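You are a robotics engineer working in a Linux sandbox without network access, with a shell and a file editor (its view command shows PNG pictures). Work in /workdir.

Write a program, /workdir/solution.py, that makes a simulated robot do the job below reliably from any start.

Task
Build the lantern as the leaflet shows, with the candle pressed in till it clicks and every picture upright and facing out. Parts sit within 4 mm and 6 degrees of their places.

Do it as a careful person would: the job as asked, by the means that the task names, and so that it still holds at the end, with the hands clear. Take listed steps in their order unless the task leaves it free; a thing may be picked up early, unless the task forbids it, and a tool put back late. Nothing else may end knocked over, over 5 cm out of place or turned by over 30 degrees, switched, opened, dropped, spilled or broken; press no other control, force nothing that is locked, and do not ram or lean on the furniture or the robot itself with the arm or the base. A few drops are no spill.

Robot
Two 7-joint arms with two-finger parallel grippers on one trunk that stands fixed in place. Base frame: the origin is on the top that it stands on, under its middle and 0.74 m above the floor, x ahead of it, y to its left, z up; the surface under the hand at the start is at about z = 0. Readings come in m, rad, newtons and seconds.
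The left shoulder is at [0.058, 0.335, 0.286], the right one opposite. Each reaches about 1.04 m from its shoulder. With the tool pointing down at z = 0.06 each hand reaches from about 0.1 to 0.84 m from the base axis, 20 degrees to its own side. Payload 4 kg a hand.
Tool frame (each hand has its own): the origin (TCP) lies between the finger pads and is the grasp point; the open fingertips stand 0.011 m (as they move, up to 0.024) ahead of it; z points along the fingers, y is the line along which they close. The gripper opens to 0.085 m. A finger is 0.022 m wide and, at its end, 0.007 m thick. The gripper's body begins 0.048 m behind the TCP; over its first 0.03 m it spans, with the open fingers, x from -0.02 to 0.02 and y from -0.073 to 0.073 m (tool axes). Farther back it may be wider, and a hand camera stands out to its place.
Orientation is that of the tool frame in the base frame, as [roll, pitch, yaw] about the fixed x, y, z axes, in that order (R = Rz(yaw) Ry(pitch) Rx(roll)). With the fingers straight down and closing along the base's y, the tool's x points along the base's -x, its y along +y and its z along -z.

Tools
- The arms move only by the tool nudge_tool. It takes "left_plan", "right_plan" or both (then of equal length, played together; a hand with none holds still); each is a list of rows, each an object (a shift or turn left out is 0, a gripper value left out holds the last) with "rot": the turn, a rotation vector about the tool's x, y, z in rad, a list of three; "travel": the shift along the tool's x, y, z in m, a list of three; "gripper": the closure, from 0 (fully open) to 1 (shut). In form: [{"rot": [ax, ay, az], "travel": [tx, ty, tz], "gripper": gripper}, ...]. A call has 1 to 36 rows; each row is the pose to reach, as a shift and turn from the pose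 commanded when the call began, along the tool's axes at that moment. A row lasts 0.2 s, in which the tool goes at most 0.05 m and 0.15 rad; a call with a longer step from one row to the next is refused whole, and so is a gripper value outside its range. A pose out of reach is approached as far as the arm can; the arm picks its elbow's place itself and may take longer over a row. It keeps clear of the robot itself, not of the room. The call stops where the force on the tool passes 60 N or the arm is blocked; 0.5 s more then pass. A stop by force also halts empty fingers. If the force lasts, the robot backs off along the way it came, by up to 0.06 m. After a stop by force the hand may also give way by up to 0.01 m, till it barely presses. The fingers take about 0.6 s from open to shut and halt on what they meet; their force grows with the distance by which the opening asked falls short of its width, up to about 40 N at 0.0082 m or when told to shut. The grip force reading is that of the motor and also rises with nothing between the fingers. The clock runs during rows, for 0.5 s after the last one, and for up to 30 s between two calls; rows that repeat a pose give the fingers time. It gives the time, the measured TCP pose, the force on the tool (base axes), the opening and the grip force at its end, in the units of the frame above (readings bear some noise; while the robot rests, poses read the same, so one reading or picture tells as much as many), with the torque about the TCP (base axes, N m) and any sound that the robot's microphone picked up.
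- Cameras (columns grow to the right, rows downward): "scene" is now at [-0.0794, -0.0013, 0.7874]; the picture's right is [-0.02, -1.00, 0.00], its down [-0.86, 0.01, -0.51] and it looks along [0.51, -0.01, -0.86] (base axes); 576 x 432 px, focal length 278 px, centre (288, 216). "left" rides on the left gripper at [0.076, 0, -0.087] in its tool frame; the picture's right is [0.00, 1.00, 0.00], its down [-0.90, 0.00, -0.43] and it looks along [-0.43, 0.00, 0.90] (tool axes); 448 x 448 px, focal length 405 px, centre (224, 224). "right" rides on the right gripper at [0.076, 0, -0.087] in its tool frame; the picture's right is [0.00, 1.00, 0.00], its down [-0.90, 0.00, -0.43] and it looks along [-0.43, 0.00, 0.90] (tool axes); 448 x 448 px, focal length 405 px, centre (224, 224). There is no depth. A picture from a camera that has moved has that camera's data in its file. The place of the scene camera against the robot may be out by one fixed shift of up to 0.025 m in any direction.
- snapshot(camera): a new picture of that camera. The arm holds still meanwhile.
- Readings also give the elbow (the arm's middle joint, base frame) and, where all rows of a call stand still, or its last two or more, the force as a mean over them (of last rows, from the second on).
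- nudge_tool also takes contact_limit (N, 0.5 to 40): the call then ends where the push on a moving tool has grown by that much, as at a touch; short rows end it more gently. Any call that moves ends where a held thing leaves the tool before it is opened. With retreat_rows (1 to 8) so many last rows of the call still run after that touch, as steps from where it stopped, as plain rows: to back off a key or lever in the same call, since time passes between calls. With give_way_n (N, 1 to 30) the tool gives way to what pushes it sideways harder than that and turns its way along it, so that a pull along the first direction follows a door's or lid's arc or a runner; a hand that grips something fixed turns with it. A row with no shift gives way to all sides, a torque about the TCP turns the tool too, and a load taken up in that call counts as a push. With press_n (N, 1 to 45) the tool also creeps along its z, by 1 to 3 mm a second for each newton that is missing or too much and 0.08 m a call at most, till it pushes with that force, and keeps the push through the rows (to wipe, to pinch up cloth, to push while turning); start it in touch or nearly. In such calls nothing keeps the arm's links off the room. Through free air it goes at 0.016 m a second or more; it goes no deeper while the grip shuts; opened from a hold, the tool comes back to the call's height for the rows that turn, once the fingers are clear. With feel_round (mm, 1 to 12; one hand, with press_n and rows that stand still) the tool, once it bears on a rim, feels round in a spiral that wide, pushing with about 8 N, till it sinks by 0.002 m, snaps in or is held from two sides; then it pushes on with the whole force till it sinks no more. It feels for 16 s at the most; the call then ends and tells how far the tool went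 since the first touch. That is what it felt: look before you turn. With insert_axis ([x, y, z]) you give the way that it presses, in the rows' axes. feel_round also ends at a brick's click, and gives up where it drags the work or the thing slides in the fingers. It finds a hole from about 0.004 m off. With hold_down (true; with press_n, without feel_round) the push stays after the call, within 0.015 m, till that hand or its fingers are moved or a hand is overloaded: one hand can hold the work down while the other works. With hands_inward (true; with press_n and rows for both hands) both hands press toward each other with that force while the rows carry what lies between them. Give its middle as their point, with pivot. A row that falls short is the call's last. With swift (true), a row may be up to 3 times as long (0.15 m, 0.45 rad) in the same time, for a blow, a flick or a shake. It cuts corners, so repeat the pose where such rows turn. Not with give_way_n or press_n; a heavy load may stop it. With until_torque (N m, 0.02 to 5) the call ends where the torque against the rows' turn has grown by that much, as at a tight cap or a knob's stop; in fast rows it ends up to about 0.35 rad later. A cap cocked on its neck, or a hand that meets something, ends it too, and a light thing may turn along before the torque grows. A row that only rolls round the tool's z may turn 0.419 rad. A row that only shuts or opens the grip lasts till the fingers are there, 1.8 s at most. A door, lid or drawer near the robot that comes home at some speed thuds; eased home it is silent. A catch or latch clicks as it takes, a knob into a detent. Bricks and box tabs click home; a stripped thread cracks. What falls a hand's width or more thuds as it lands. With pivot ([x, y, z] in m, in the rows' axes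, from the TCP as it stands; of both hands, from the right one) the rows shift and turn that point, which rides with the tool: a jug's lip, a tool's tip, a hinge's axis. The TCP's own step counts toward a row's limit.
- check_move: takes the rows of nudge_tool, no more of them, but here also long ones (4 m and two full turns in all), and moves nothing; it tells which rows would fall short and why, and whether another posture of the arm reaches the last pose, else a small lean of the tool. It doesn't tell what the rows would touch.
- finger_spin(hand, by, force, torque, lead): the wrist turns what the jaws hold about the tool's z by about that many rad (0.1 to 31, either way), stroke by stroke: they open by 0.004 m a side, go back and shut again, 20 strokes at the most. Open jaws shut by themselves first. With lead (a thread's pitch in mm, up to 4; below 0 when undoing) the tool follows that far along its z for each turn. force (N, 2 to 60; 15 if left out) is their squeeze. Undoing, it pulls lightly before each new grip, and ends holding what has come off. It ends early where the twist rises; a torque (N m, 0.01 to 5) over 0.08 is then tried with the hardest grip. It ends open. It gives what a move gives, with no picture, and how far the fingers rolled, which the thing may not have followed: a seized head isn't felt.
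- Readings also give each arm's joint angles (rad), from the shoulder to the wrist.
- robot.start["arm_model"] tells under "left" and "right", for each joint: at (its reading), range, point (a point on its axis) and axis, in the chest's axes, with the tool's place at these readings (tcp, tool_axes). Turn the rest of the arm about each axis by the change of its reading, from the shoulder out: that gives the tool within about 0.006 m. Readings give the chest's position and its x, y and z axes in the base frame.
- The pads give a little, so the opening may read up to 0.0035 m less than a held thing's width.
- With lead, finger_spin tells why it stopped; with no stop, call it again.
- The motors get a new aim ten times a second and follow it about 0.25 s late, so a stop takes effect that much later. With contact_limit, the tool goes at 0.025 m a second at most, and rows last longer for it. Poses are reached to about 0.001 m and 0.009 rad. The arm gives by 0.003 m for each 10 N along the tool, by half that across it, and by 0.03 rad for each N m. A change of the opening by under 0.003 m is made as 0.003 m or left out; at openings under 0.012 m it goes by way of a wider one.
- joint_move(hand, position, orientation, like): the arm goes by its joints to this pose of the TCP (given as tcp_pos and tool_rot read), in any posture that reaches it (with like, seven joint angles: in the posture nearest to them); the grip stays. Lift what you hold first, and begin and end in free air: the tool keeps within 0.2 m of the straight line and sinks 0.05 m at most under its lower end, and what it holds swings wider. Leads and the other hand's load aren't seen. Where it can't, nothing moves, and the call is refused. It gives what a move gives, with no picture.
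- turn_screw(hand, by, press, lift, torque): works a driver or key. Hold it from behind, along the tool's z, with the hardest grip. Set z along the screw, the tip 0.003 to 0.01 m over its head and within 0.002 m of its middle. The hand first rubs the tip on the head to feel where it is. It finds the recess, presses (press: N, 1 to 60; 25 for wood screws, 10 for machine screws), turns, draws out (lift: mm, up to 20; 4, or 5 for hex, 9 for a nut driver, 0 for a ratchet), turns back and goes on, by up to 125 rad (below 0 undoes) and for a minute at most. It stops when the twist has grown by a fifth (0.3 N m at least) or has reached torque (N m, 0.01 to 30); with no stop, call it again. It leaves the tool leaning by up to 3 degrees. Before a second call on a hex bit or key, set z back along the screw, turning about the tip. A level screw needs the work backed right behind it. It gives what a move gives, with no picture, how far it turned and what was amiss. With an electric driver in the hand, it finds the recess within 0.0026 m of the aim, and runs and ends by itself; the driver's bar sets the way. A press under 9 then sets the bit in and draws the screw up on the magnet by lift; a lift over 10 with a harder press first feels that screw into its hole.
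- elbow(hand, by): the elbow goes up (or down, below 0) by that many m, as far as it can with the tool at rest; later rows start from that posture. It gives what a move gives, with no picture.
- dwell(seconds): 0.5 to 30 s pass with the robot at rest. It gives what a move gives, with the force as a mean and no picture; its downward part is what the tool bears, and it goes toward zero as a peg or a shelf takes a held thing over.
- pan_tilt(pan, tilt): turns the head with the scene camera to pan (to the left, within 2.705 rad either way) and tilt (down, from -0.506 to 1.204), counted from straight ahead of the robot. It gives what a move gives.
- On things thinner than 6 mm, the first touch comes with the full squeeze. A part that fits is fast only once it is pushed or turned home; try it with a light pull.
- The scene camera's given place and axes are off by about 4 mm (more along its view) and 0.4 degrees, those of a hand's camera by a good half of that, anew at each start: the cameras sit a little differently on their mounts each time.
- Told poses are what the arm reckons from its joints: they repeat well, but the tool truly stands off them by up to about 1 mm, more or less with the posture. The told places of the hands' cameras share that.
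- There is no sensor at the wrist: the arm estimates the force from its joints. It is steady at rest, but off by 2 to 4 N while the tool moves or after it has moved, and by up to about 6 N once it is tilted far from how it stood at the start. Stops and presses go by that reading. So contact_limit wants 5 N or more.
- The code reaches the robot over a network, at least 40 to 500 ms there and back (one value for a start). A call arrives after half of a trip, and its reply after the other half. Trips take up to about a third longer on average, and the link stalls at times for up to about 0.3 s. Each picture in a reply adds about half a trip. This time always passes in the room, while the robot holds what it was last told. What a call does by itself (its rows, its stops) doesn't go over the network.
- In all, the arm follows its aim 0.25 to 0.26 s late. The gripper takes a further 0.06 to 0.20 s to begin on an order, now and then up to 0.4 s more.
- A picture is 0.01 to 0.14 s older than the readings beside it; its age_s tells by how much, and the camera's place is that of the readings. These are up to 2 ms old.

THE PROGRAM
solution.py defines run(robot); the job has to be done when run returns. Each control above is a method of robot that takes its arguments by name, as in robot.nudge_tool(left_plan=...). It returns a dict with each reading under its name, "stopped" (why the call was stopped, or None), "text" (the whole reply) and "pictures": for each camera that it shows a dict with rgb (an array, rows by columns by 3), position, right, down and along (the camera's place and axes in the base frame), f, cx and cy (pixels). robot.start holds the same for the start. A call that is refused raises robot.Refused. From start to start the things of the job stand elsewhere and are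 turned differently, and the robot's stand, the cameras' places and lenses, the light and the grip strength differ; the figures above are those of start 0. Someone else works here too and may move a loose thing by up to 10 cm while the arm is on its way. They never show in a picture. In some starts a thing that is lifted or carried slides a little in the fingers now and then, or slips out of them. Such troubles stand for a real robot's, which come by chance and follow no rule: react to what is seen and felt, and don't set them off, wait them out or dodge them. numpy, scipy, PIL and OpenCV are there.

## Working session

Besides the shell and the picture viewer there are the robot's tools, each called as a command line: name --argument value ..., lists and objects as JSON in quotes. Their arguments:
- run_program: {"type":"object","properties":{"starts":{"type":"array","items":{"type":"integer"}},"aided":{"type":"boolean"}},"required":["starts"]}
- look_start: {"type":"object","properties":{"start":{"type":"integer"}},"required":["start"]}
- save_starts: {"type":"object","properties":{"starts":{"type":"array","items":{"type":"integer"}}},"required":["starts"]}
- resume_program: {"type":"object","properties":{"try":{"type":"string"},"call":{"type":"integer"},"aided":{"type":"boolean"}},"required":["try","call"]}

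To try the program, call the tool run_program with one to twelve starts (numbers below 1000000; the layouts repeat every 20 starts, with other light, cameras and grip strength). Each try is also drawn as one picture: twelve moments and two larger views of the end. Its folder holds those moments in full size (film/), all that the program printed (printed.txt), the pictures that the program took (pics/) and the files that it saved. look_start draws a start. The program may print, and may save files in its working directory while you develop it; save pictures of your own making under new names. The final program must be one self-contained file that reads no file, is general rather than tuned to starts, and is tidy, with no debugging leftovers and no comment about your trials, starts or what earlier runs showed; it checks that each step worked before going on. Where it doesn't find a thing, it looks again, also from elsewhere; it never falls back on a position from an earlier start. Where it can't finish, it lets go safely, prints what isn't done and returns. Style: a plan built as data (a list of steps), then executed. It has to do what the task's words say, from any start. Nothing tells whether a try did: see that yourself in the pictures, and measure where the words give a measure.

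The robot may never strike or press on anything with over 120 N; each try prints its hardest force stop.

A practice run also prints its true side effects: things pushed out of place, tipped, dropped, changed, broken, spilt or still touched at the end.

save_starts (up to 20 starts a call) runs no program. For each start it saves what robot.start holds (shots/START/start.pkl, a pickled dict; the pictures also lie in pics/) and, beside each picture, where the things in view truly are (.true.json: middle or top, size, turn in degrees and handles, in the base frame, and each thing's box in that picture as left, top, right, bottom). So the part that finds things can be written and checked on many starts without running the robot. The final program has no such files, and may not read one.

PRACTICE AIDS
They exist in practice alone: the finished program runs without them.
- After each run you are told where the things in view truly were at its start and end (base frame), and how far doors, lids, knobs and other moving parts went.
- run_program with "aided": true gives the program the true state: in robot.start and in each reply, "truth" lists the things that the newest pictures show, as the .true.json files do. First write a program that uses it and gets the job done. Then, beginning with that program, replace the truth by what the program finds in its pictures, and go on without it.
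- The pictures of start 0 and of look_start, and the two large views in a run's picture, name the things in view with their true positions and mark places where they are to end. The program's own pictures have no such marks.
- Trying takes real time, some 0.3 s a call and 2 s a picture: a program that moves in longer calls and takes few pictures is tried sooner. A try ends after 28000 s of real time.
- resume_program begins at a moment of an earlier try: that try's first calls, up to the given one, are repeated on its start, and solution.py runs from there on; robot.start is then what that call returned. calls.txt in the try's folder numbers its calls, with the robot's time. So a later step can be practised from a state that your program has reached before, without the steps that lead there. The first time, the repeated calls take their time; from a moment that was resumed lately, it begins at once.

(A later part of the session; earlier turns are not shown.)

View /workdir/tmp/z.png

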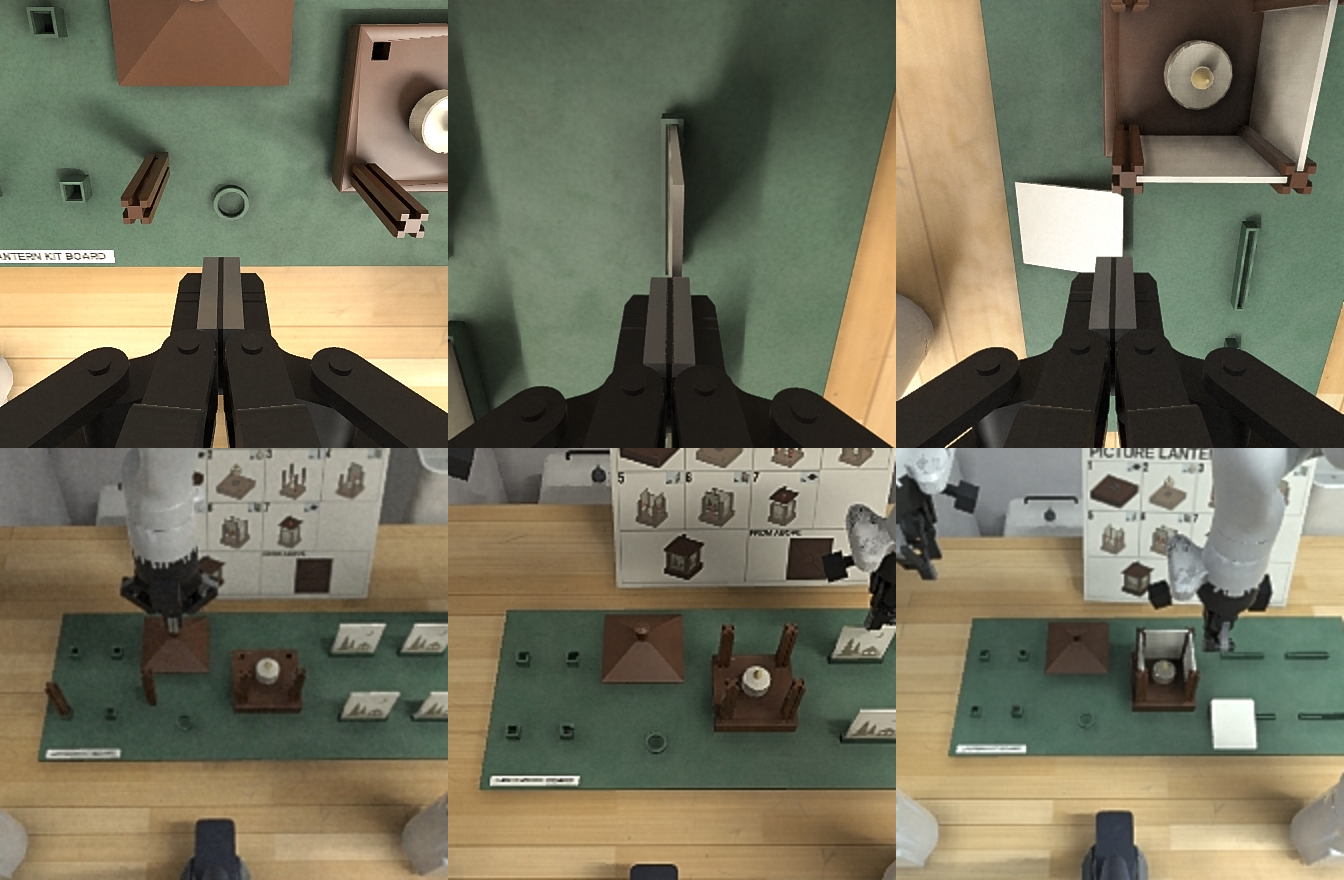

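```bash
cd /workdir; ls; ls dev runs; cat dev/kin.py; cat dev/base.py
```

```text
dev
pics
runs
shots
solution.py
start0
tmp
dev:
base.py
e1.py
e2.py
e3.py
e4.py
e5.py
k1.py
k2.py
kin.py
sheet.py

runs:
002_start0
003_start0
004_start0
005_start0
006_start1
006_start2
006_start3
006_start4
007_start10
007_start11
007_start12
007_start13
007_start14
007_start19
007_start3
007_start5
007_start6
007_start7
007_start8
007_start9
import numpy as np, pickle
from scipy.spatial.transform import Rotation as Rot
DOWN = np.array([[-1., 0, 0], [0, 1, 0], [0, 0, -1]])
def rz(a): return Rot.from_rotvec([0, 0, a]).as_matrix()
def ry(a): return Rot.from_rotvec([0, a, 0]).as_matrix()
class Kin:
    def __init__(s, start, h):
        m = start['arm_model'][h]
        s.at = np.array(m['at']); s.lim = np.array(m['range'])
        c = np.array(start['chest position'])
        s.pt = np.array(m['point']) + c; s.ax = np.array(m['axis']); s.ax /= np.linalg.norm(s.ax, axis=1)[:, None]
        s.tcp = np.array(m['tcp']) + c; s.R = np.array(m['tool_axes']).T
    def fk(s, q):
        R = np.eye(3); t = np.zeros(3); pts = []; axs = []
        for i in range(7):
            pts.append(R @ s.pt[i] + t); axs.append(R @ s.ax[i])
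            Ri = Rot.from_rotvec(s.ax[i] * (q[i] - s.at[i])).as_matrix()
            t = t + R @ (s.pt[i] - Ri @ s.pt[i]); R = R @ Ri
        return R @ s.tcp + t, R @ s.R, np.array(pts), np.array(axs)
    def ik(s, p, R, q0, w3=0.0):
        q = np.array(q0, float)
        for it in range(60):
            pp, RR, pts, axs = s.fk(q)
            e = np.r_[p - pp, 0.3 * Rot.from_matrix(R @ RR.T).as_rotvec(), 0.05*(w3 - q[2])]
            J = np.vstack([np.cross(axs, pp - pts).T, 0.3 * axs.T, [0, 0, 0.05, 0, 0, 0, 0]])
            dq = np.linalg.solve(J.T @ J + 1e-5 * np.eye(7), J.T @ e)
            q += dq * min(1, 0.4 / np.abs(dq).max())
            if np.abs(dq).max() < 1e-5: break
        return q, np.linalg.norm(e[:6])
import numpy as np, pickle, time
from scipy.spatial.transform import Rotation as Rot
from PIL import Image
np.set_printoptions(precision=4, suppress=True, linewidth=200)
DOWN = np.array([[-1., 0, 0], [0, 1, 0], [0, 0, -1]])
CAM_AT = np.array([0.076, 0, -0.087])
PI = np.pi
import builtins
def print(*a):
    with open('log.txt', 'a') as f: builtins.print(*a, file=f)
QUIET = True
def rz(a): return Rot.from_rotvec([0, 0, a]).as_matrix()
def ry(a): return Rot.from_rotvec([0, a, 0]).as_matrix()
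def rx(a): return Rot.from_rotvec([a, 0, 0]).as_matrix()
class Kin:
    def __init__(s, start, h):
        m = start['arm_model'][h]
        s.at = np.array(m['at']); s.lim = np.array(m['range'])
        c = np.array(start['chest position'])
        s.pt = np.array(m['point']) + c; s.ax = np.array(m['axis']); s.ax /= np.linalg.norm(s.ax, axis=1)[:, None]
        s.tcp = np.array(m['tcp']) + c; s.R = np.array(m['tool_axes']).T
    def fk(s, q):
        R = np.eye(3); t = np.zeros(3); pts = []; axs = []
        for i in range(7):
            pts.append(R @ s.pt[i] + t); axs.append(R @ s.ax[i])
            Ri = Rot.from_rotvec(s.ax[i] * (q[i] - s.at[i])).as_matrix()
            t = t + R @ (s.pt[i] - Ri @ s.pt[i]); R = R @ Ri
        return R @ s.tcp + t, R @ s.R, np.array(pts), np.array(axs)
    def ik(s, p, R, q0, w3=0.0):
        q = np.array(q0, float)
        for it in range(60):
            pp, RR, pts, axs = s.fk(q)
            e = np.r_[p - pp, 0.3 * Rot.from_matrix(R @ RR.T).as_rotvec(), 0.05*(w3 - q[2])]
            J = np.vstack([np.cross(axs, pp - pts).T, 0.3 * axs.T, [0, 0, 0.05, 0, 0, 0, 0]])
            dq = np.linalg.solve(J.T @ J + 1e-5 * np.eye(7), J.T @ e)
            q += dq * min(1, 0.4 / np.abs(dq).max())
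            if np.abs(dq).max() < 1e-5: break
        return q, np.linalg.norm(e[:6])
class Rig:
    def __init__(s, robot):
        s.robot = robot; s.last = robot.start; s.n = 0
        s.cmd = {h: s.pose(h) for h in ('left', 'right')}
        if 'arm_model' in robot.start: s.kin = {h: Kin(robot.start, h) for h in ('left', 'right')}
    def pose(s, h):
        return np.array(s.last[h + '_tcp_pos']), Rot.from_euler('xyz', s.last[h + '_tool_rot']).as_matrix()
    def rep(s, what, h, p, R):
        p1, R1 = s.pose(h); L = s.last
        extra = [l for l in L['text'].split('\n') if not l.startswith(('left', 'right', 'chest', 'head', 'time_s', 'truth'))]
        print(f"{L['time_s']:.1f}", what, h[0], np.round(p, 4), 'err', np.round((p1 - p) * 1000, 1), np.round(Rot.from_matrix(R1 @ R.T).as_rotvec()*1000), 'F', L[h+'_wrist_force'], 'T', L[h+'_ft_torque'], 'w', L[h+'_grip_width'], L[h+'_grasp_force'], 'q', np.round(L[h+'_joint angles'],2), 'el', np.round(L[h+'_elbow'],2), extra or '')
    def jmove(s, h, p, yaw, R=None):
        sg = 1 if h == 'left' else -1
        R = rz(yaw) @ DOWN if R is None else R
        q1 = np.arctan2(0.33 - sg * p[1], p[0] - 0.06)
        q, e = s.kin[h].ik(np.array(p), R, [q1, .4, 0, 1.7, 0, 1.0, PI - sg * yaw - q1])
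        s.last = s.robot.joint_move(hand=h, position=list(map(float, p)), orientation=Rot.from_matrix(R).as_euler('xyz').tolist(), like=q.tolist())
        s.cmd[h] = (np.array(p, float), R)
        s.rep('jmove', h, np.array(p), R)
    def move(s, h, p=None, R=None, grip=None, step=0.04, hold=0, **kw):
        p0, R0 = s.cmd[h]
        p = p0 if p is None else np.array(p, float); R = R0 if R is None else R
        t = R0.T @ (p - p0); r = Rot.from_matrix(R0.T @ R).as_rotvec()
        n = max(1, int(np.ceil(max(np.linalg.norm(t) / step, np.linalg.norm(r) / 0.13))))
        rows = [dict(travel=(t * k / n).tolist(), rot=(r * k / n).tolist()) for k in list(range(1, n + 1)) + [n] * hold]
        if grip is not None:
            for x in rows: x['gripper'] = grip
        s.last = s.robot.nudge_tool(**{h + '_plan': rows}, **kw)
        s.cmd[h] = s.pose(h) if s.last['stopped'] or 'press_n' in kw else (p, R)
        if not QUIET or (not kw and (s.last['stopped'] or 'heard' in s.last['text'] or np.linalg.norm(s.pose(h)[0] - p) > 0.004)): s.rep('move' + (str(kw) if kw else ''), h, p, R)
        if np.linalg.norm(s.pose(h)[0] - p) > 0.002 and not kw: s.cmd[h] = s.pose(h)
        return s.last
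    def fine(s, h, p, R=None):
        R = s.cmd[h][1] if R is None else R
        s.move(h, p, R)
        for k in range(3):
            p1, R1 = s.pose(h)
            e = p - p1; r = Rot.from_matrix(R @ R1.T).as_rotvec()
            print('     fine', np.round(e * 1000, 1), np.round(r * 1000))
            if np.linalg.norm(e) < 0.00025 and np.linalg.norm(r) < 0.002: break
            if k < 2: s.move(h, s.cmd[h][0] + e, Rot.from_rotvec(r).as_matrix() @ s.cmd[h][1], hold=1)
    def view(s, h, target, dist, yaw=0, tilt=0, name=None):
        R = rz(yaw) @ ry(-tilt) @ DOWN
        a = R @ np.array([-0.43, 0, 0.903])
        s.move(h, np.array(target) - a * dist - R @ CAM_AT, R)
        return s.snap(h, name)
    def snap(s, cam, name=None):
        r = s.robot.snapshot(camera=cam)
        pic = r['pictures'][cam]
        s.n += 1
        name = name or f'{s.n:03d}'
        Image.fromarray(pic['rgb']).save(f'v_{name}.png')
        pickle.dump(r, open(f'v_{name}.pkl', 'wb'))
        s.seen = r
        return pic
    def truth(s, *names):
        print('   truth', [(o['name'][-6:], o['centre'], o['yaw'], o['tilt'], o['foot_top_z']) for o in s.seen.get('truth', []) if any(n in o['name'] for n in names)])
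```

```bash
cd /workdir; cat dev/e5.py; cat dev/sheet.py; ls runs/007_start3 | head -50; ls shots/0 shots/0/pics; cat shots/0/pics/*scene.true.json
```

```text
SG = {'left': 1, 'right': -1}
PARK = {'left': np.array([0.38, 0.26, 0.30]), 'right': np.array([0.30, -0.58, 0.30])}
def posture(g, h, p, R):
    sg = SG[h]; w = p - 0.31 * R[:, 2]
    q1 = np.arctan2(0.33 - sg * w[1], w[0] - 0.06)
    yaw = np.arctan2(-R[0, 1], R[1, 1])
    q7 = (PI - sg * yaw - q1 + PI) % (2 * PI) - PI
    q, e = g.kin[h].ik(p, R, [q1, .5, 0, 1.7, 0, 0.9, q7])
    ok = e < 1e-3 and 0.3 < q[3] < 2.52 and abs(q[6]) < 2.85
    return q, ok
def jump(g, h, p, R):
    p = np.array(p, float)
    q, ok = posture(g, h, p, R)
    g.last = g.robot.joint_move(hand=h, position=p.tolist(), orientation=Rot.from_matrix(R).as_euler('xyz').tolist(), like=q.tolist())
    g.cmd[h] = (p, R)
    if g.last['stopped'] or not ok: g.rep('JUMP', h, p, R)
def carry(g, h, p, R):
    p0, R0 = g.cmd[h]
    qa, qb = posture(g, h, p0, R0)[0], posture(g, h, p, R)[0]
    turn = -SG[h] * (qb[0] + qb[6] - qa[0] - qa[6])
    n = int(abs(turn) / 2.0) + 1
    for k in range(1, n + 1):
        g.move(h, p0 + (p - p0) * k / n, R if k == n else rz(turn * k / n) @ R0, step=0.03)
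        if g.last['stopped']: return False
    return True
def near(g, name, p):
    c = [o for o in g.seen.get('truth', []) if name in o['name']]
    return min(c, key=lambda o: np.linalg.norm(np.array(o['centre'])[:2] - p[:2])) if c else None
def inhand(g, h, name, tag):
    g.snap(h, tag); p, R = g.pose(h)
    c = [o for o in g.seen.get('truth', []) if name in o['name']]
    if not c: print('   ', tag, 'not seen'); return None
    o = min(c, key=lambda o: np.linalg.norm(np.array(o['centre']) - p))
    rel = R.T @ (np.array(o['centre']) - p)
    print('   ', tag, 'rel', np.round(rel * 1000), 'tilt', o['tilt'], 'yaw', o['yaw'], 'w', g.last[h + '_grip_width'], g.last[h + '_grasp_force'])
    return o, rel
def run(robot):
    g = Rig(robot); g.seen = robot.start
    L, Rt = 'left', 'right'
    jump(g, Rt, PARK[Rt], rz(-PI / 2) @ DOWN); jump(g, L, PARK[L], rz(PI / 2) @ DOWN)
    robot.pan_tilt(pan=0.0, tilt=1.05); g.snap('scene', 'scene')
    T = list({(o['name'], round(o['centre'][0] * 50 + .13), round(o['centre'][1] * 50 + .13)): o for o in robot.start['truth'] + g.seen['truth']}.values())
    get = lambda n: [np.array(o['centre']) for o in T if n in o['name']]
    B = get('base')[0] * [1, 1, 0]
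    for h in (Rt, L):
        for k in range(4):
            R = rz(SG[h] * k * PI / 2) @ DOWN
            (jump if k == 0 else carry)(g, h, B + [0, 0, 0.16], R); g.snap(h, f'cal_{h}{k}')
        if h == Rt: jump(g, h, PARK[h], rz(-PI / 2) @ DOWN)
    posts = sorted(get('post'), key=lambda p: (-round(p[0], 2), p[1])); panels = sorted(get('panel'), key=lambda p: (-round(p[0], 2), -p[1]))
    jobs = [('candle', get('candle')[0], (0, 0), 0.038, 0.026, 0.2)]
    jobs += [('post', p, np.array(n) * 0.0425, 0.11, 0.008, 0.6) for p, n in zip(posts, [(-1, -1), (-1, 1), (1, -1), (1, 1)])]
    jobs += [('panel', p, np.array(n) * 0.0425, 0.095, 0.026, 0.7) for p, n in zip(panels, [(1, 0), (0, 1), (0, -1), (-1, 0)])]
    jobs += [('roof', get('roof')[0], (0, 0), 0.076, 0.108, 0.4)]
    active = L; broken = False
    for i, (name, P, off, zg, rise, opening) in enumerate(jobs):
        tag = f'{i}{name}'
        P = P * [1, 1, 0]; H = B + np.r_[off, 0]
        lean = ry(0.035) if name == 'panel' else np.eye(3)
        turn = np.arctan2(-off[1], -off[0]) if name == 'panel' else 0
        if name == 'panel': cands = [(Rt, rz(-PI / 2) @ DOWN), (L, rz(PI / 2) @ DOWN)]
        else: cands = [(L, ry(t) @ rz(PI) @ DOWN) for t in (0, 0.12, 0.24)]
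        for h, R in cands:
            if posture(g, h, P + [0, 0, zg], lean @ R)[1] and posture(g, h, H + [0, 0, 0.22], rz(turn) @ R)[1]: break
        print(tag, h, np.round(R[:, 2], 2), P)
        if h != active:
            g.move(active, g.cmd[active][0] * [1, 1, 0] + [0, 0, 0.24]); jump(g, active, PARK[active], rz(SG[active] * PI / 2) @ DOWN); active = h
        jump(g, h, P + [0, 0, 0.21], R); g.move(h, grip=opening); g.snap(h, tag + '_far')
        for attempt in range(3):
            g.move(h, P + [0, 0, zg + 0.05], R); g.snap(h, tag + f'_near{attempt or ""}')
            o = near(g, name, P)
            if o and np.linalg.norm(np.array(o['centre'])[:2] - P[:2]) > 0.004:
                print('   MOVED', o); P = np.array(o['centre']) * [1, 1, 0]
            else: break
        g.move(h, P + [0.001 * (name == 'panel'), 0, zg], lean @ R, step=0.015); g.snap(h, tag + '_at')
        g.move(h, grip=0.99)
        a = inhand(g, h, name, tag + '_shut')
        g.move(h, g.cmd[h][0] + lean @ [0, 0, 0.025], step=0.01)
        zc = {'candle': 0.11, 'post': 0.235, 'panel': 0.225, 'roof': 0.215}[name]
        g.move(h, P + [0, 0, zc], R, step=0.03)
        b = inhand(g, h, name, tag + '_lift')
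        E = rz(turn) @ R
        ok = g.last[h + '_grip_width'] > 0.001 and carry(g, h, H + [0, 0, zc], E)
        c = inhand(g, h, name, tag + '_over')
        ob = near(g, 'base', B)
        if ob and np.linalg.norm(np.array(ob['centre'])[:2] - B[:2]) > 0.002:
            print('   BASE MOVED', ob); B = np.array(ob['centre']) * [1, 1, 0]; H = B + np.r_[off, 0]
        if not ok or g.last[h + '_grip_width'] < 0.001:
            print('   DROPPED'); g.last = robot.dwell(seconds=2); g.snap(h, tag + '_drop'); g.truth(name); g.snap('scene', tag + '_dropscene'); g.truth(name); broken = True
            g.cmd[h] = g.pose(h)
            continue
        depth = {'candle': 0.008, 'post': 0.018, 'panel': 0.09, 'roof': 0.008}[name]
        g.move(h, H + [0, 0, zg + rise + depth + 0.008], E, step=0.02)
        d = inhand(g, h, name, tag + '_hover')
        if d and (np.abs(d[1] - a[1]).max() > 0.0025): print('   SLID')
        g.move(h, H + [0, 0, zg + rise - 0.012], E, step=0.004, contact_limit=25 if name == 'candle' else 12)
        print('    short by', round((g.pose(h)[0][2] - zg - rise) * 1000, 1), 'snap' in g.last['text'])
        g.move(h, grip=max(opening, 0.35) if name != 'panel' else 0.8)
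        g.move(h, H + [0, 0, max(0.2, zg + rise + 0.06)], E); g.snap(h, tag + '_done')
        print('    end', near(g, name, H))
    jump(g, active, PARK[active], rz(SG[active] * PI / 2) @ DOWN)
    g.snap('scene', 'end')
import sys, glob
from PIL import Image, ImageDraw
d=sys.argv[1]; names=sys.argv[2:]
n=len(names); cols=4 if n>6 else 3
W=Image.new('RGB',(448*cols,448*((n+cols-1)//cols)))
for k,x in enumerate(names):
    f=glob.glob(f'{d}/v_{x}.png') or glob.glob(f'{d}/pics/{x}*.png') or glob.glob(f'{d}/{x}*.png')
    im=Image.open(f[0]).convert('RGB')
    if im.size!=(448,448): im=im.resize((448,448*im.height//im.width))
    ImageDraw.Draw(im).text((3,3),x,fill=(255,255,0))
    W.paste(im,(k%cols*448,k//cols*448))
W.save('/workdir/tmp/z.png')
calls.txt
film
film.png
log.txt
pics
printed.txt
solution.py
v_0candle_at.pkl
v_0candle_at.png
v_0candle_done.pkl
v_0candle_done.png
v_0candle_far.pkl
v_0candle_far.png
v_0candle_hover.pkl
v_0candle_hover.png
v_0candle_lift.pkl
v_0candle_lift.png
v_0candle_near.pkl
v_0candle_near.png
v_0candle_over.pkl
v_0candle_over.png
v_0candle_shut.pkl
v_0candle_shut.png
v_1post_at.pkl
v_1post_at.png
v_1post_done.pkl
v_1post_done.png
v_1post_far.pkl
v_1post_far.png
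v_1post_hover.pkl
v_1post_hover.png
v_1post_lift.pkl
v_1post_lift.png
v_1post_near.pkl
v_1post_near.png
v_1post_over.pkl
v_1post_over.png
v_1post_shut.pkl
v_1post_shut.png
v_2post_at.pkl
v_2post_at.png
v_2post_done.pkl
v_2post_done.png
v_2post_far.pkl
v_2post_far.png
v_2post_hover.pkl
v_2post_hover.png
v_2post_lift.pkl
v_2post_lift.png
v_2post_near.pkl
shots/0:
pics
start.pkl

shots/0/pics:
000_left.json
000_left.png
000_left.true.json
000_right.json
000_right.png
000_right.true.json
000_scene.json
000_scene.png
000_scene.true.json
{"time_s": 0.0, "things": [{"name": "grooved post", "centre": [0.275, 0.225, 0.062], "size": [0.016, 0.016, 0.108], "yaw": -90.0, "tilt": 0, "foot_top_z": [0.008, 0.116], "box": [205, 228, 218, 247]}, {"name": "grooved post", "centre": [0.275, 0.3, 0.062], "size": [0.016, 0.016, 0.108], "yaw": -90.0, "tilt": 0, "foot_top_z": [0.008, 0.116], "box": [176, 228, 193, 248]}, {"name": "grooved post", "centre": [0.395, 0.225, 0.062], "size": [0.016, 0.016, 0.108], "yaw": -90.0, "tilt": 0, "foot_top_z": [0.008, 0.116], "box": [210, 192, 222, 213]}, {"name": "grooved post", "centre": [0.395, 0.3, 0.062], "size": [0.016, 0.016, 0.108], "yaw": -90.0, "tilt": 0, "foot_top_z": [0.008, 0.116], "box": [184, 192, 199, 213]}, {"name": "picture panel", "centre": [0.266, -0.2, 0.052], "size": [0.075, 0.003, 0.088], "yaw": -90.0, "tilt": 2, "foot_top_z": [0.008, 0.096], "box": [346, 234, 378, 248]}, {"name": "picture panel", "centre": [0.267, -0.325, 0.052], "size": [0.075, 0.003, 0.088], "yaw": -90.0, "tilt": 2, "foot_top_z": [0.008, 0.096], "box": [387, 234, 423, 247]}, {"name": "picture panel", "centre": [0.396, -0.2, 0.052], "size": [0.075, 0.003, 0.088], "yaw": -90.0, "tilt": 2, "foot_top_z": [0.008, 0.096], "box": [341, 195, 370, 211]}, {"name": "picture panel",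 "centre": [0.397, -0.325, 0.052], "size": [0.075, 0.003, 0.088], "yaw": -90.0, "tilt": 2, "foot_top_z": [0.008, 0.096], "box": [379, 195, 412, 210]}, {"name": "lantern roof", "centre": [0.415, 0.12, 0.042], "size": [0.122, 0.122, 0.067], "yaw": -90.0, "tilt": 0, "foot_top_z": [0.008, 0.075], "box": [233, 191, 272, 223]}, {"name": "electric candle", "centre": [0.26, 0.1, 0.035], "size": [0.038, 0.038, 0.052], "yaw": -90.0, "tilt": 0, "foot_top_z": [0.009, 0.061], "box": [250, 242, 264, 256]}, {"name": "lantern leaflet", "centre": [0.633, -0.043, 0.133], "size": [0.42, 0.193, 0.265], "yaw": -89.0, "tilt": 0, "foot_top_z": [0.0, 0.265], "box": [233, 84, 370, 180]}, {"name": "lantern base", "centre": [0.335, -0.04, 0.025], "size": [0.116, 0.116, 0.034], "yaw": -90.0, "tilt": 0, "foot_top_z": [0.008, 0.042], "box": [285, 209, 324, 246]}, {"name": "lantern kit board", "centre": [0.345, -0.04, 0.013], "size": [0.76, 0.3, 0.026], "yaw": -90.0, "tilt": 0, "foot_top_z": [0.0, 0.026], "box": [173, 187, 436, 274]}]}
```

```bash
cd /workdir; python dev/sheet.py runs/007_start7 cal_left0 cal_left1 cal_right2 0candle_near 0candle_lift 0candle_hover 1post_far 1post_near 1post_at 1post_lift 1post_over 1post_hover; cp tmp/z.png tmp/z1.png; python dev/sheet.py runs/007_start7 5panel_far 5panel_near 5panel_at 5panel_lift 5panel_over 5panel_hover 5panel_done 9roof_far 9roof_near 9roof_lift 9roof_hover 9roof_done; cp tmp/z.png tmp/z2.png
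```

```text
(no output)
```

View /workdir/tmp/z1.png

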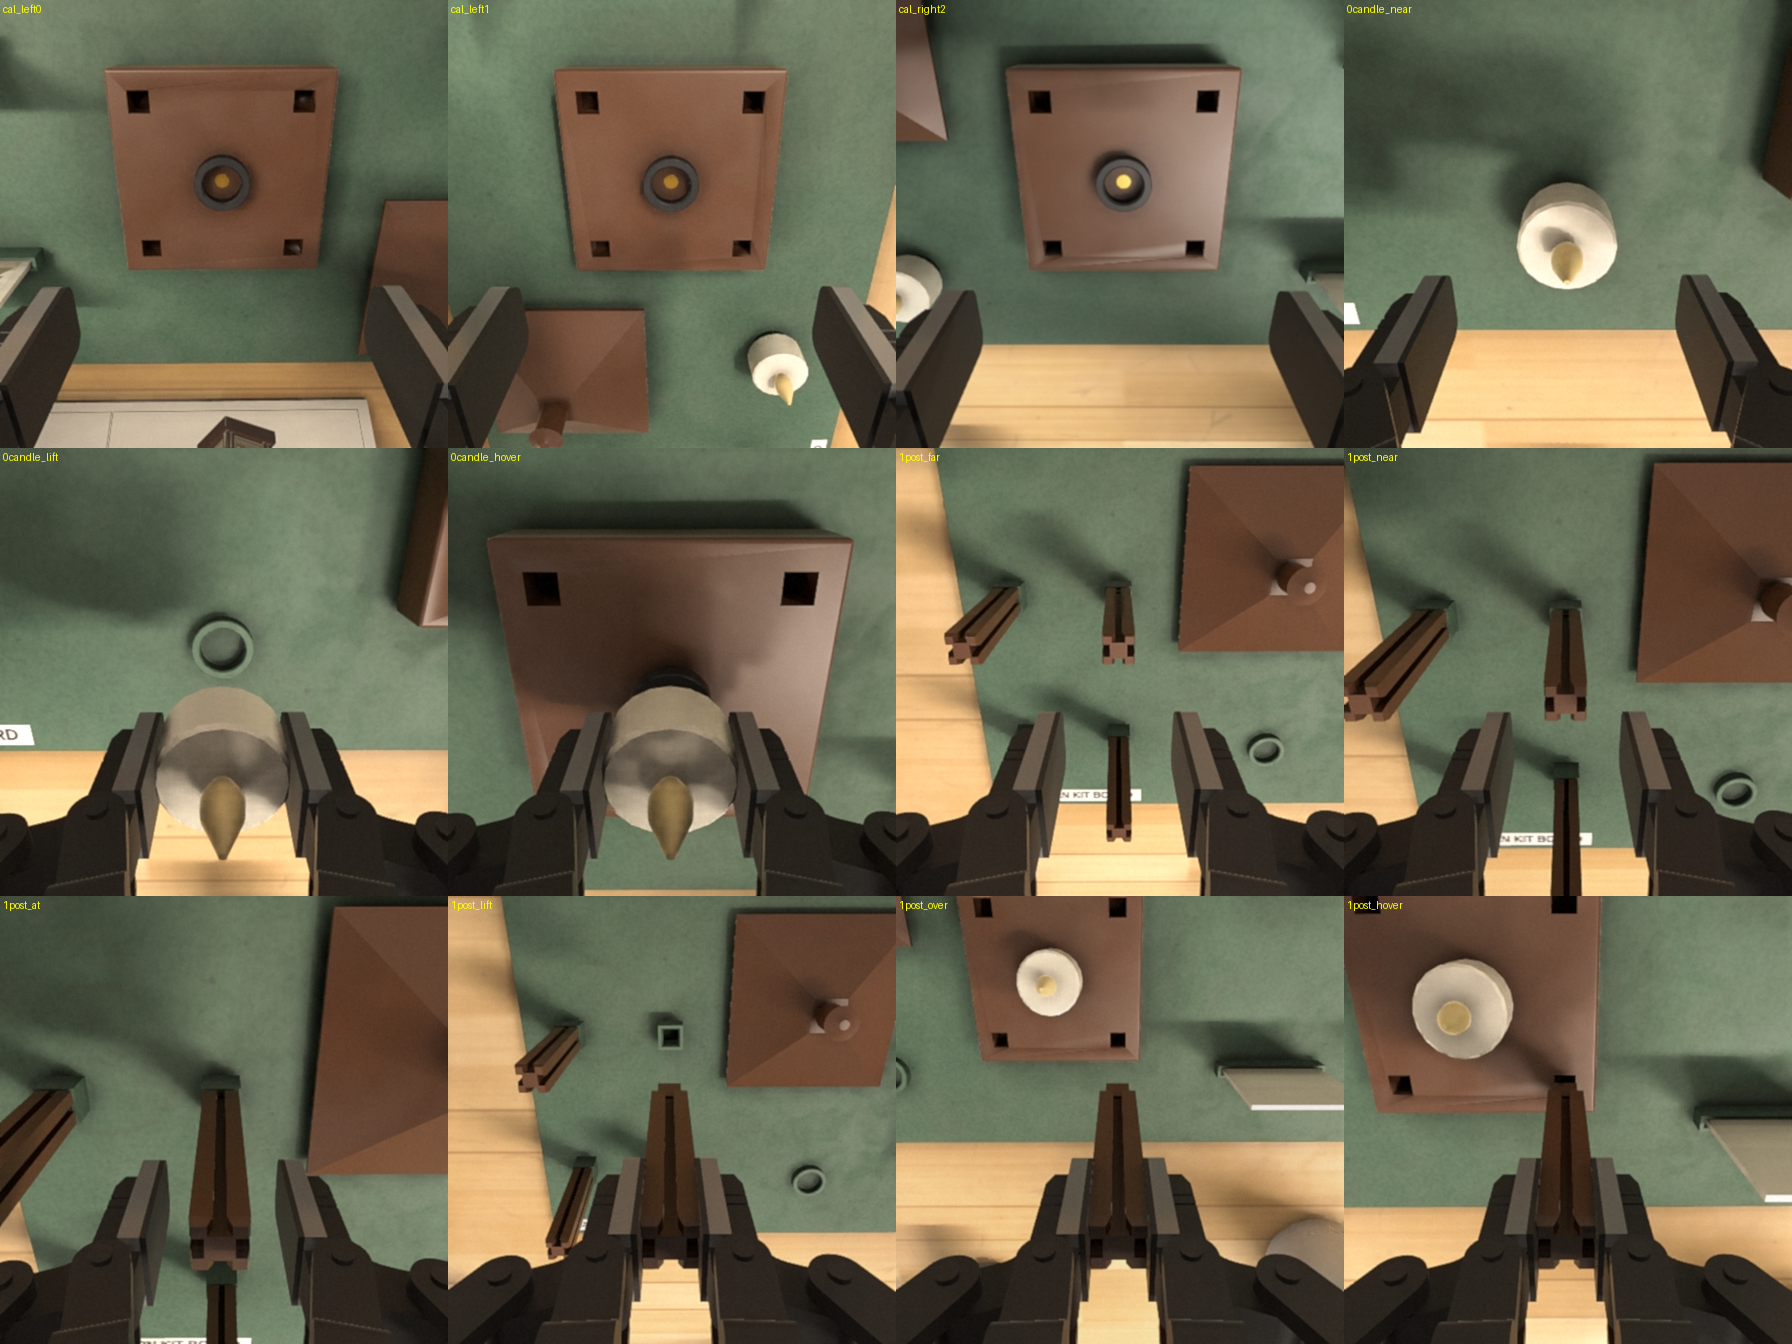

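View /workdir/tmp/z2.png

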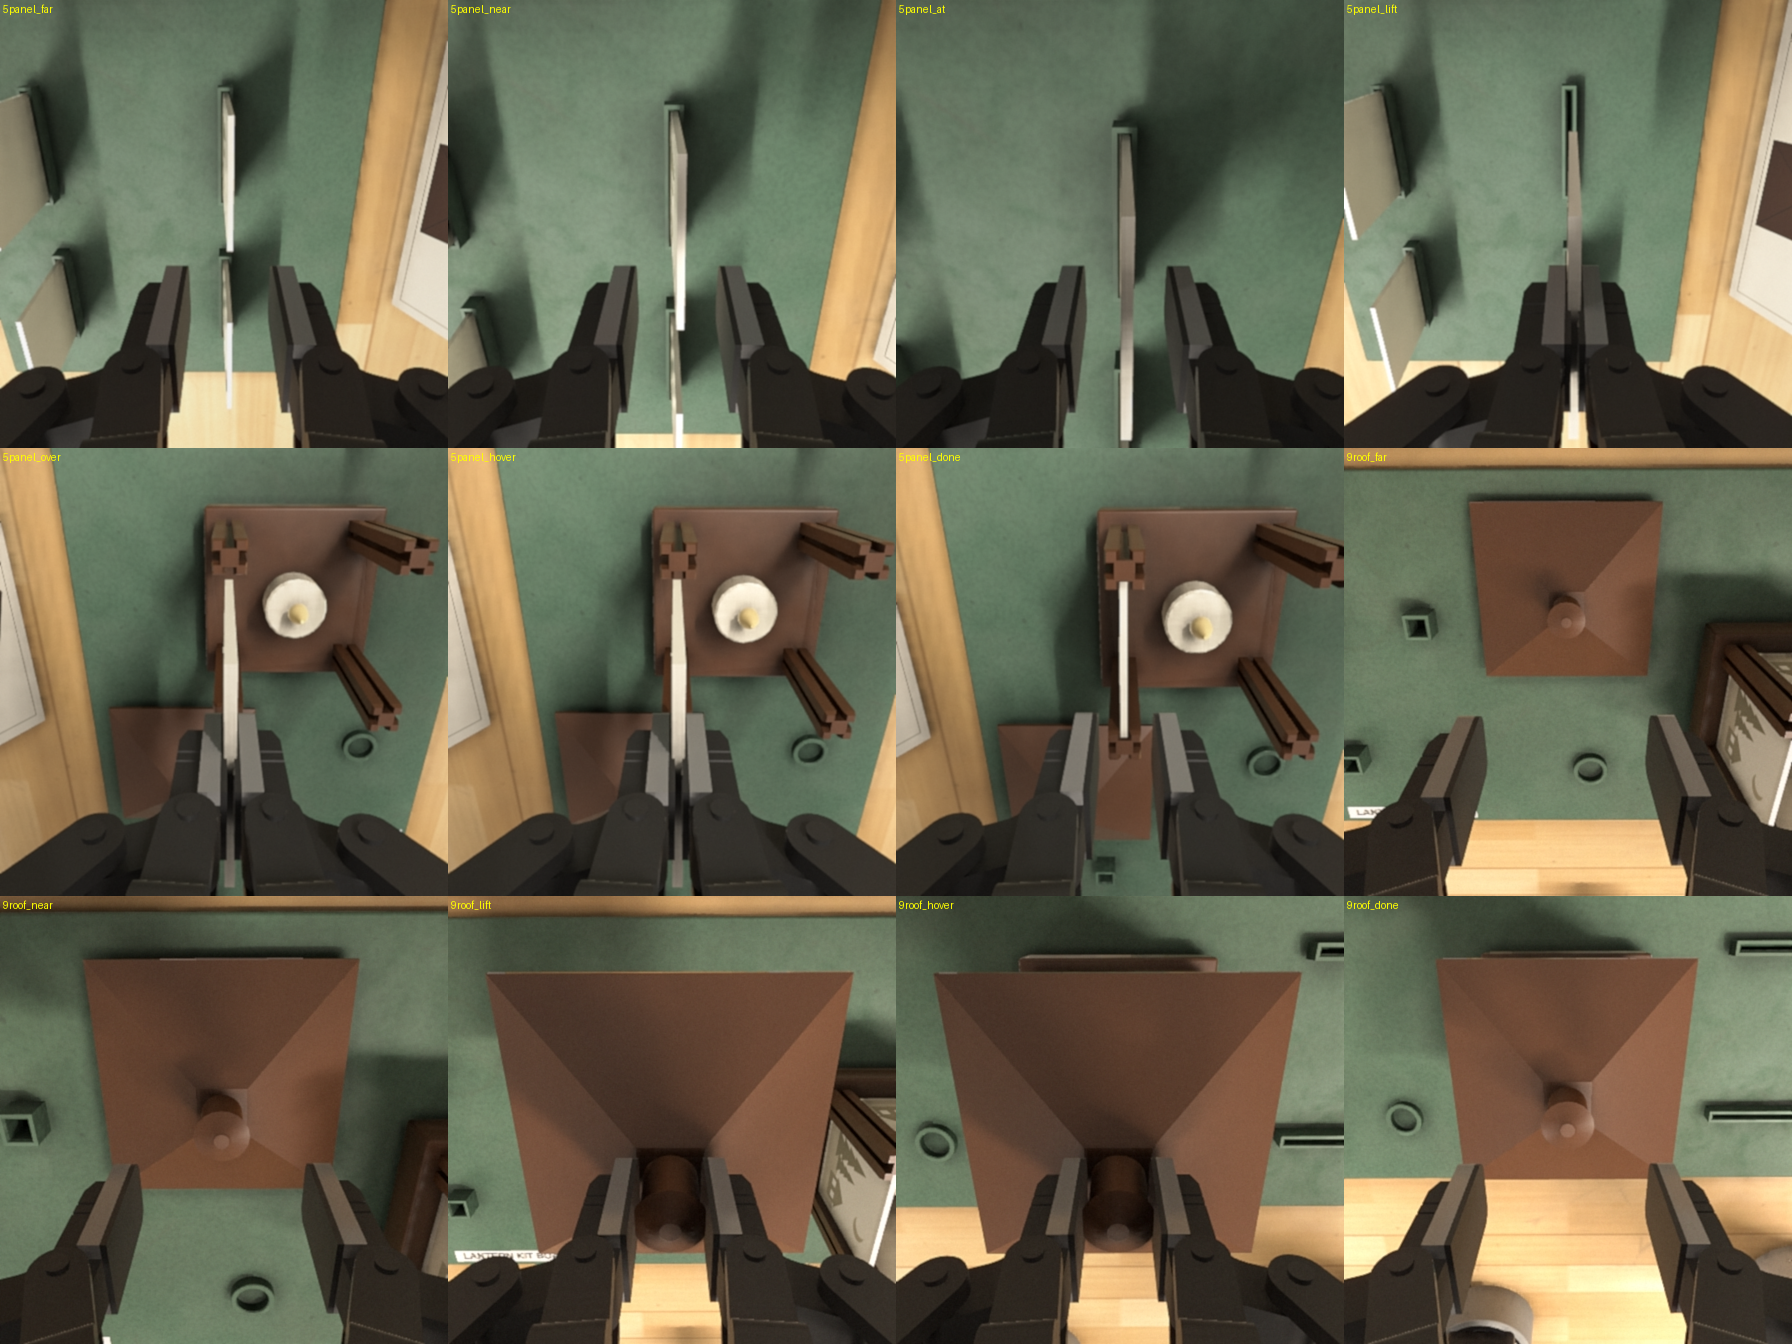

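View /workdir/runs/007_start7/v_scene.png

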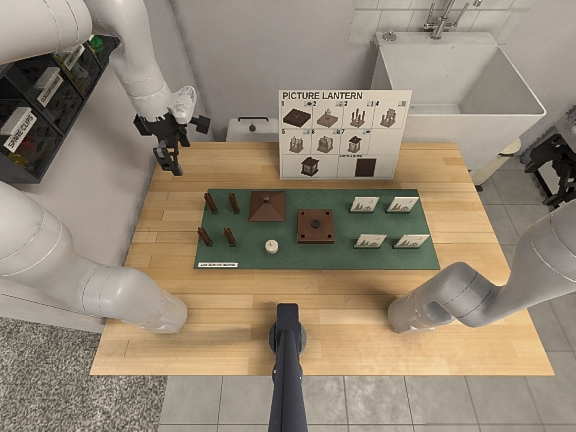

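```bash
cd /workdir; cat > dev/sheet2.py <<'EOF'
import sys, glob, re
from PIL import Image, ImageDraw
name=sys.argv[1]
ds=sorted([d for d in glob.glob('/workdir/runs/00[67]_*') if glob.glob(d+'/v_'+name+'.png')], key=lambda d:int(d.split('start')[1]))
n=len(ds); cols=5; S=380
W=Image.new('RGB',(S*cols,S*((n+cols-1)//cols)))
for k,d in enumerate(ds):
    im=Image.open(d+'/v_'+name+'.png').convert('RGB')
    im=im.resize((S,S*im.height//im.width))
    ImageDraw.Draw(im).text((3,3),d.split('/')[-1],fill=(255,255,0))
    W.paste(im,(k%cols*S,k//cols*S))
W.save('/workdir/tmp/z.png')
EOF
python dev/sheet2.py 5panel_hover; cp tmp/z.png tmp/z1.png; python dev/sheet2.py 2post_near; cp tmp/z.png tmp/z2.png; python dev/sheet2.py scene
```

```text
(no output)
```

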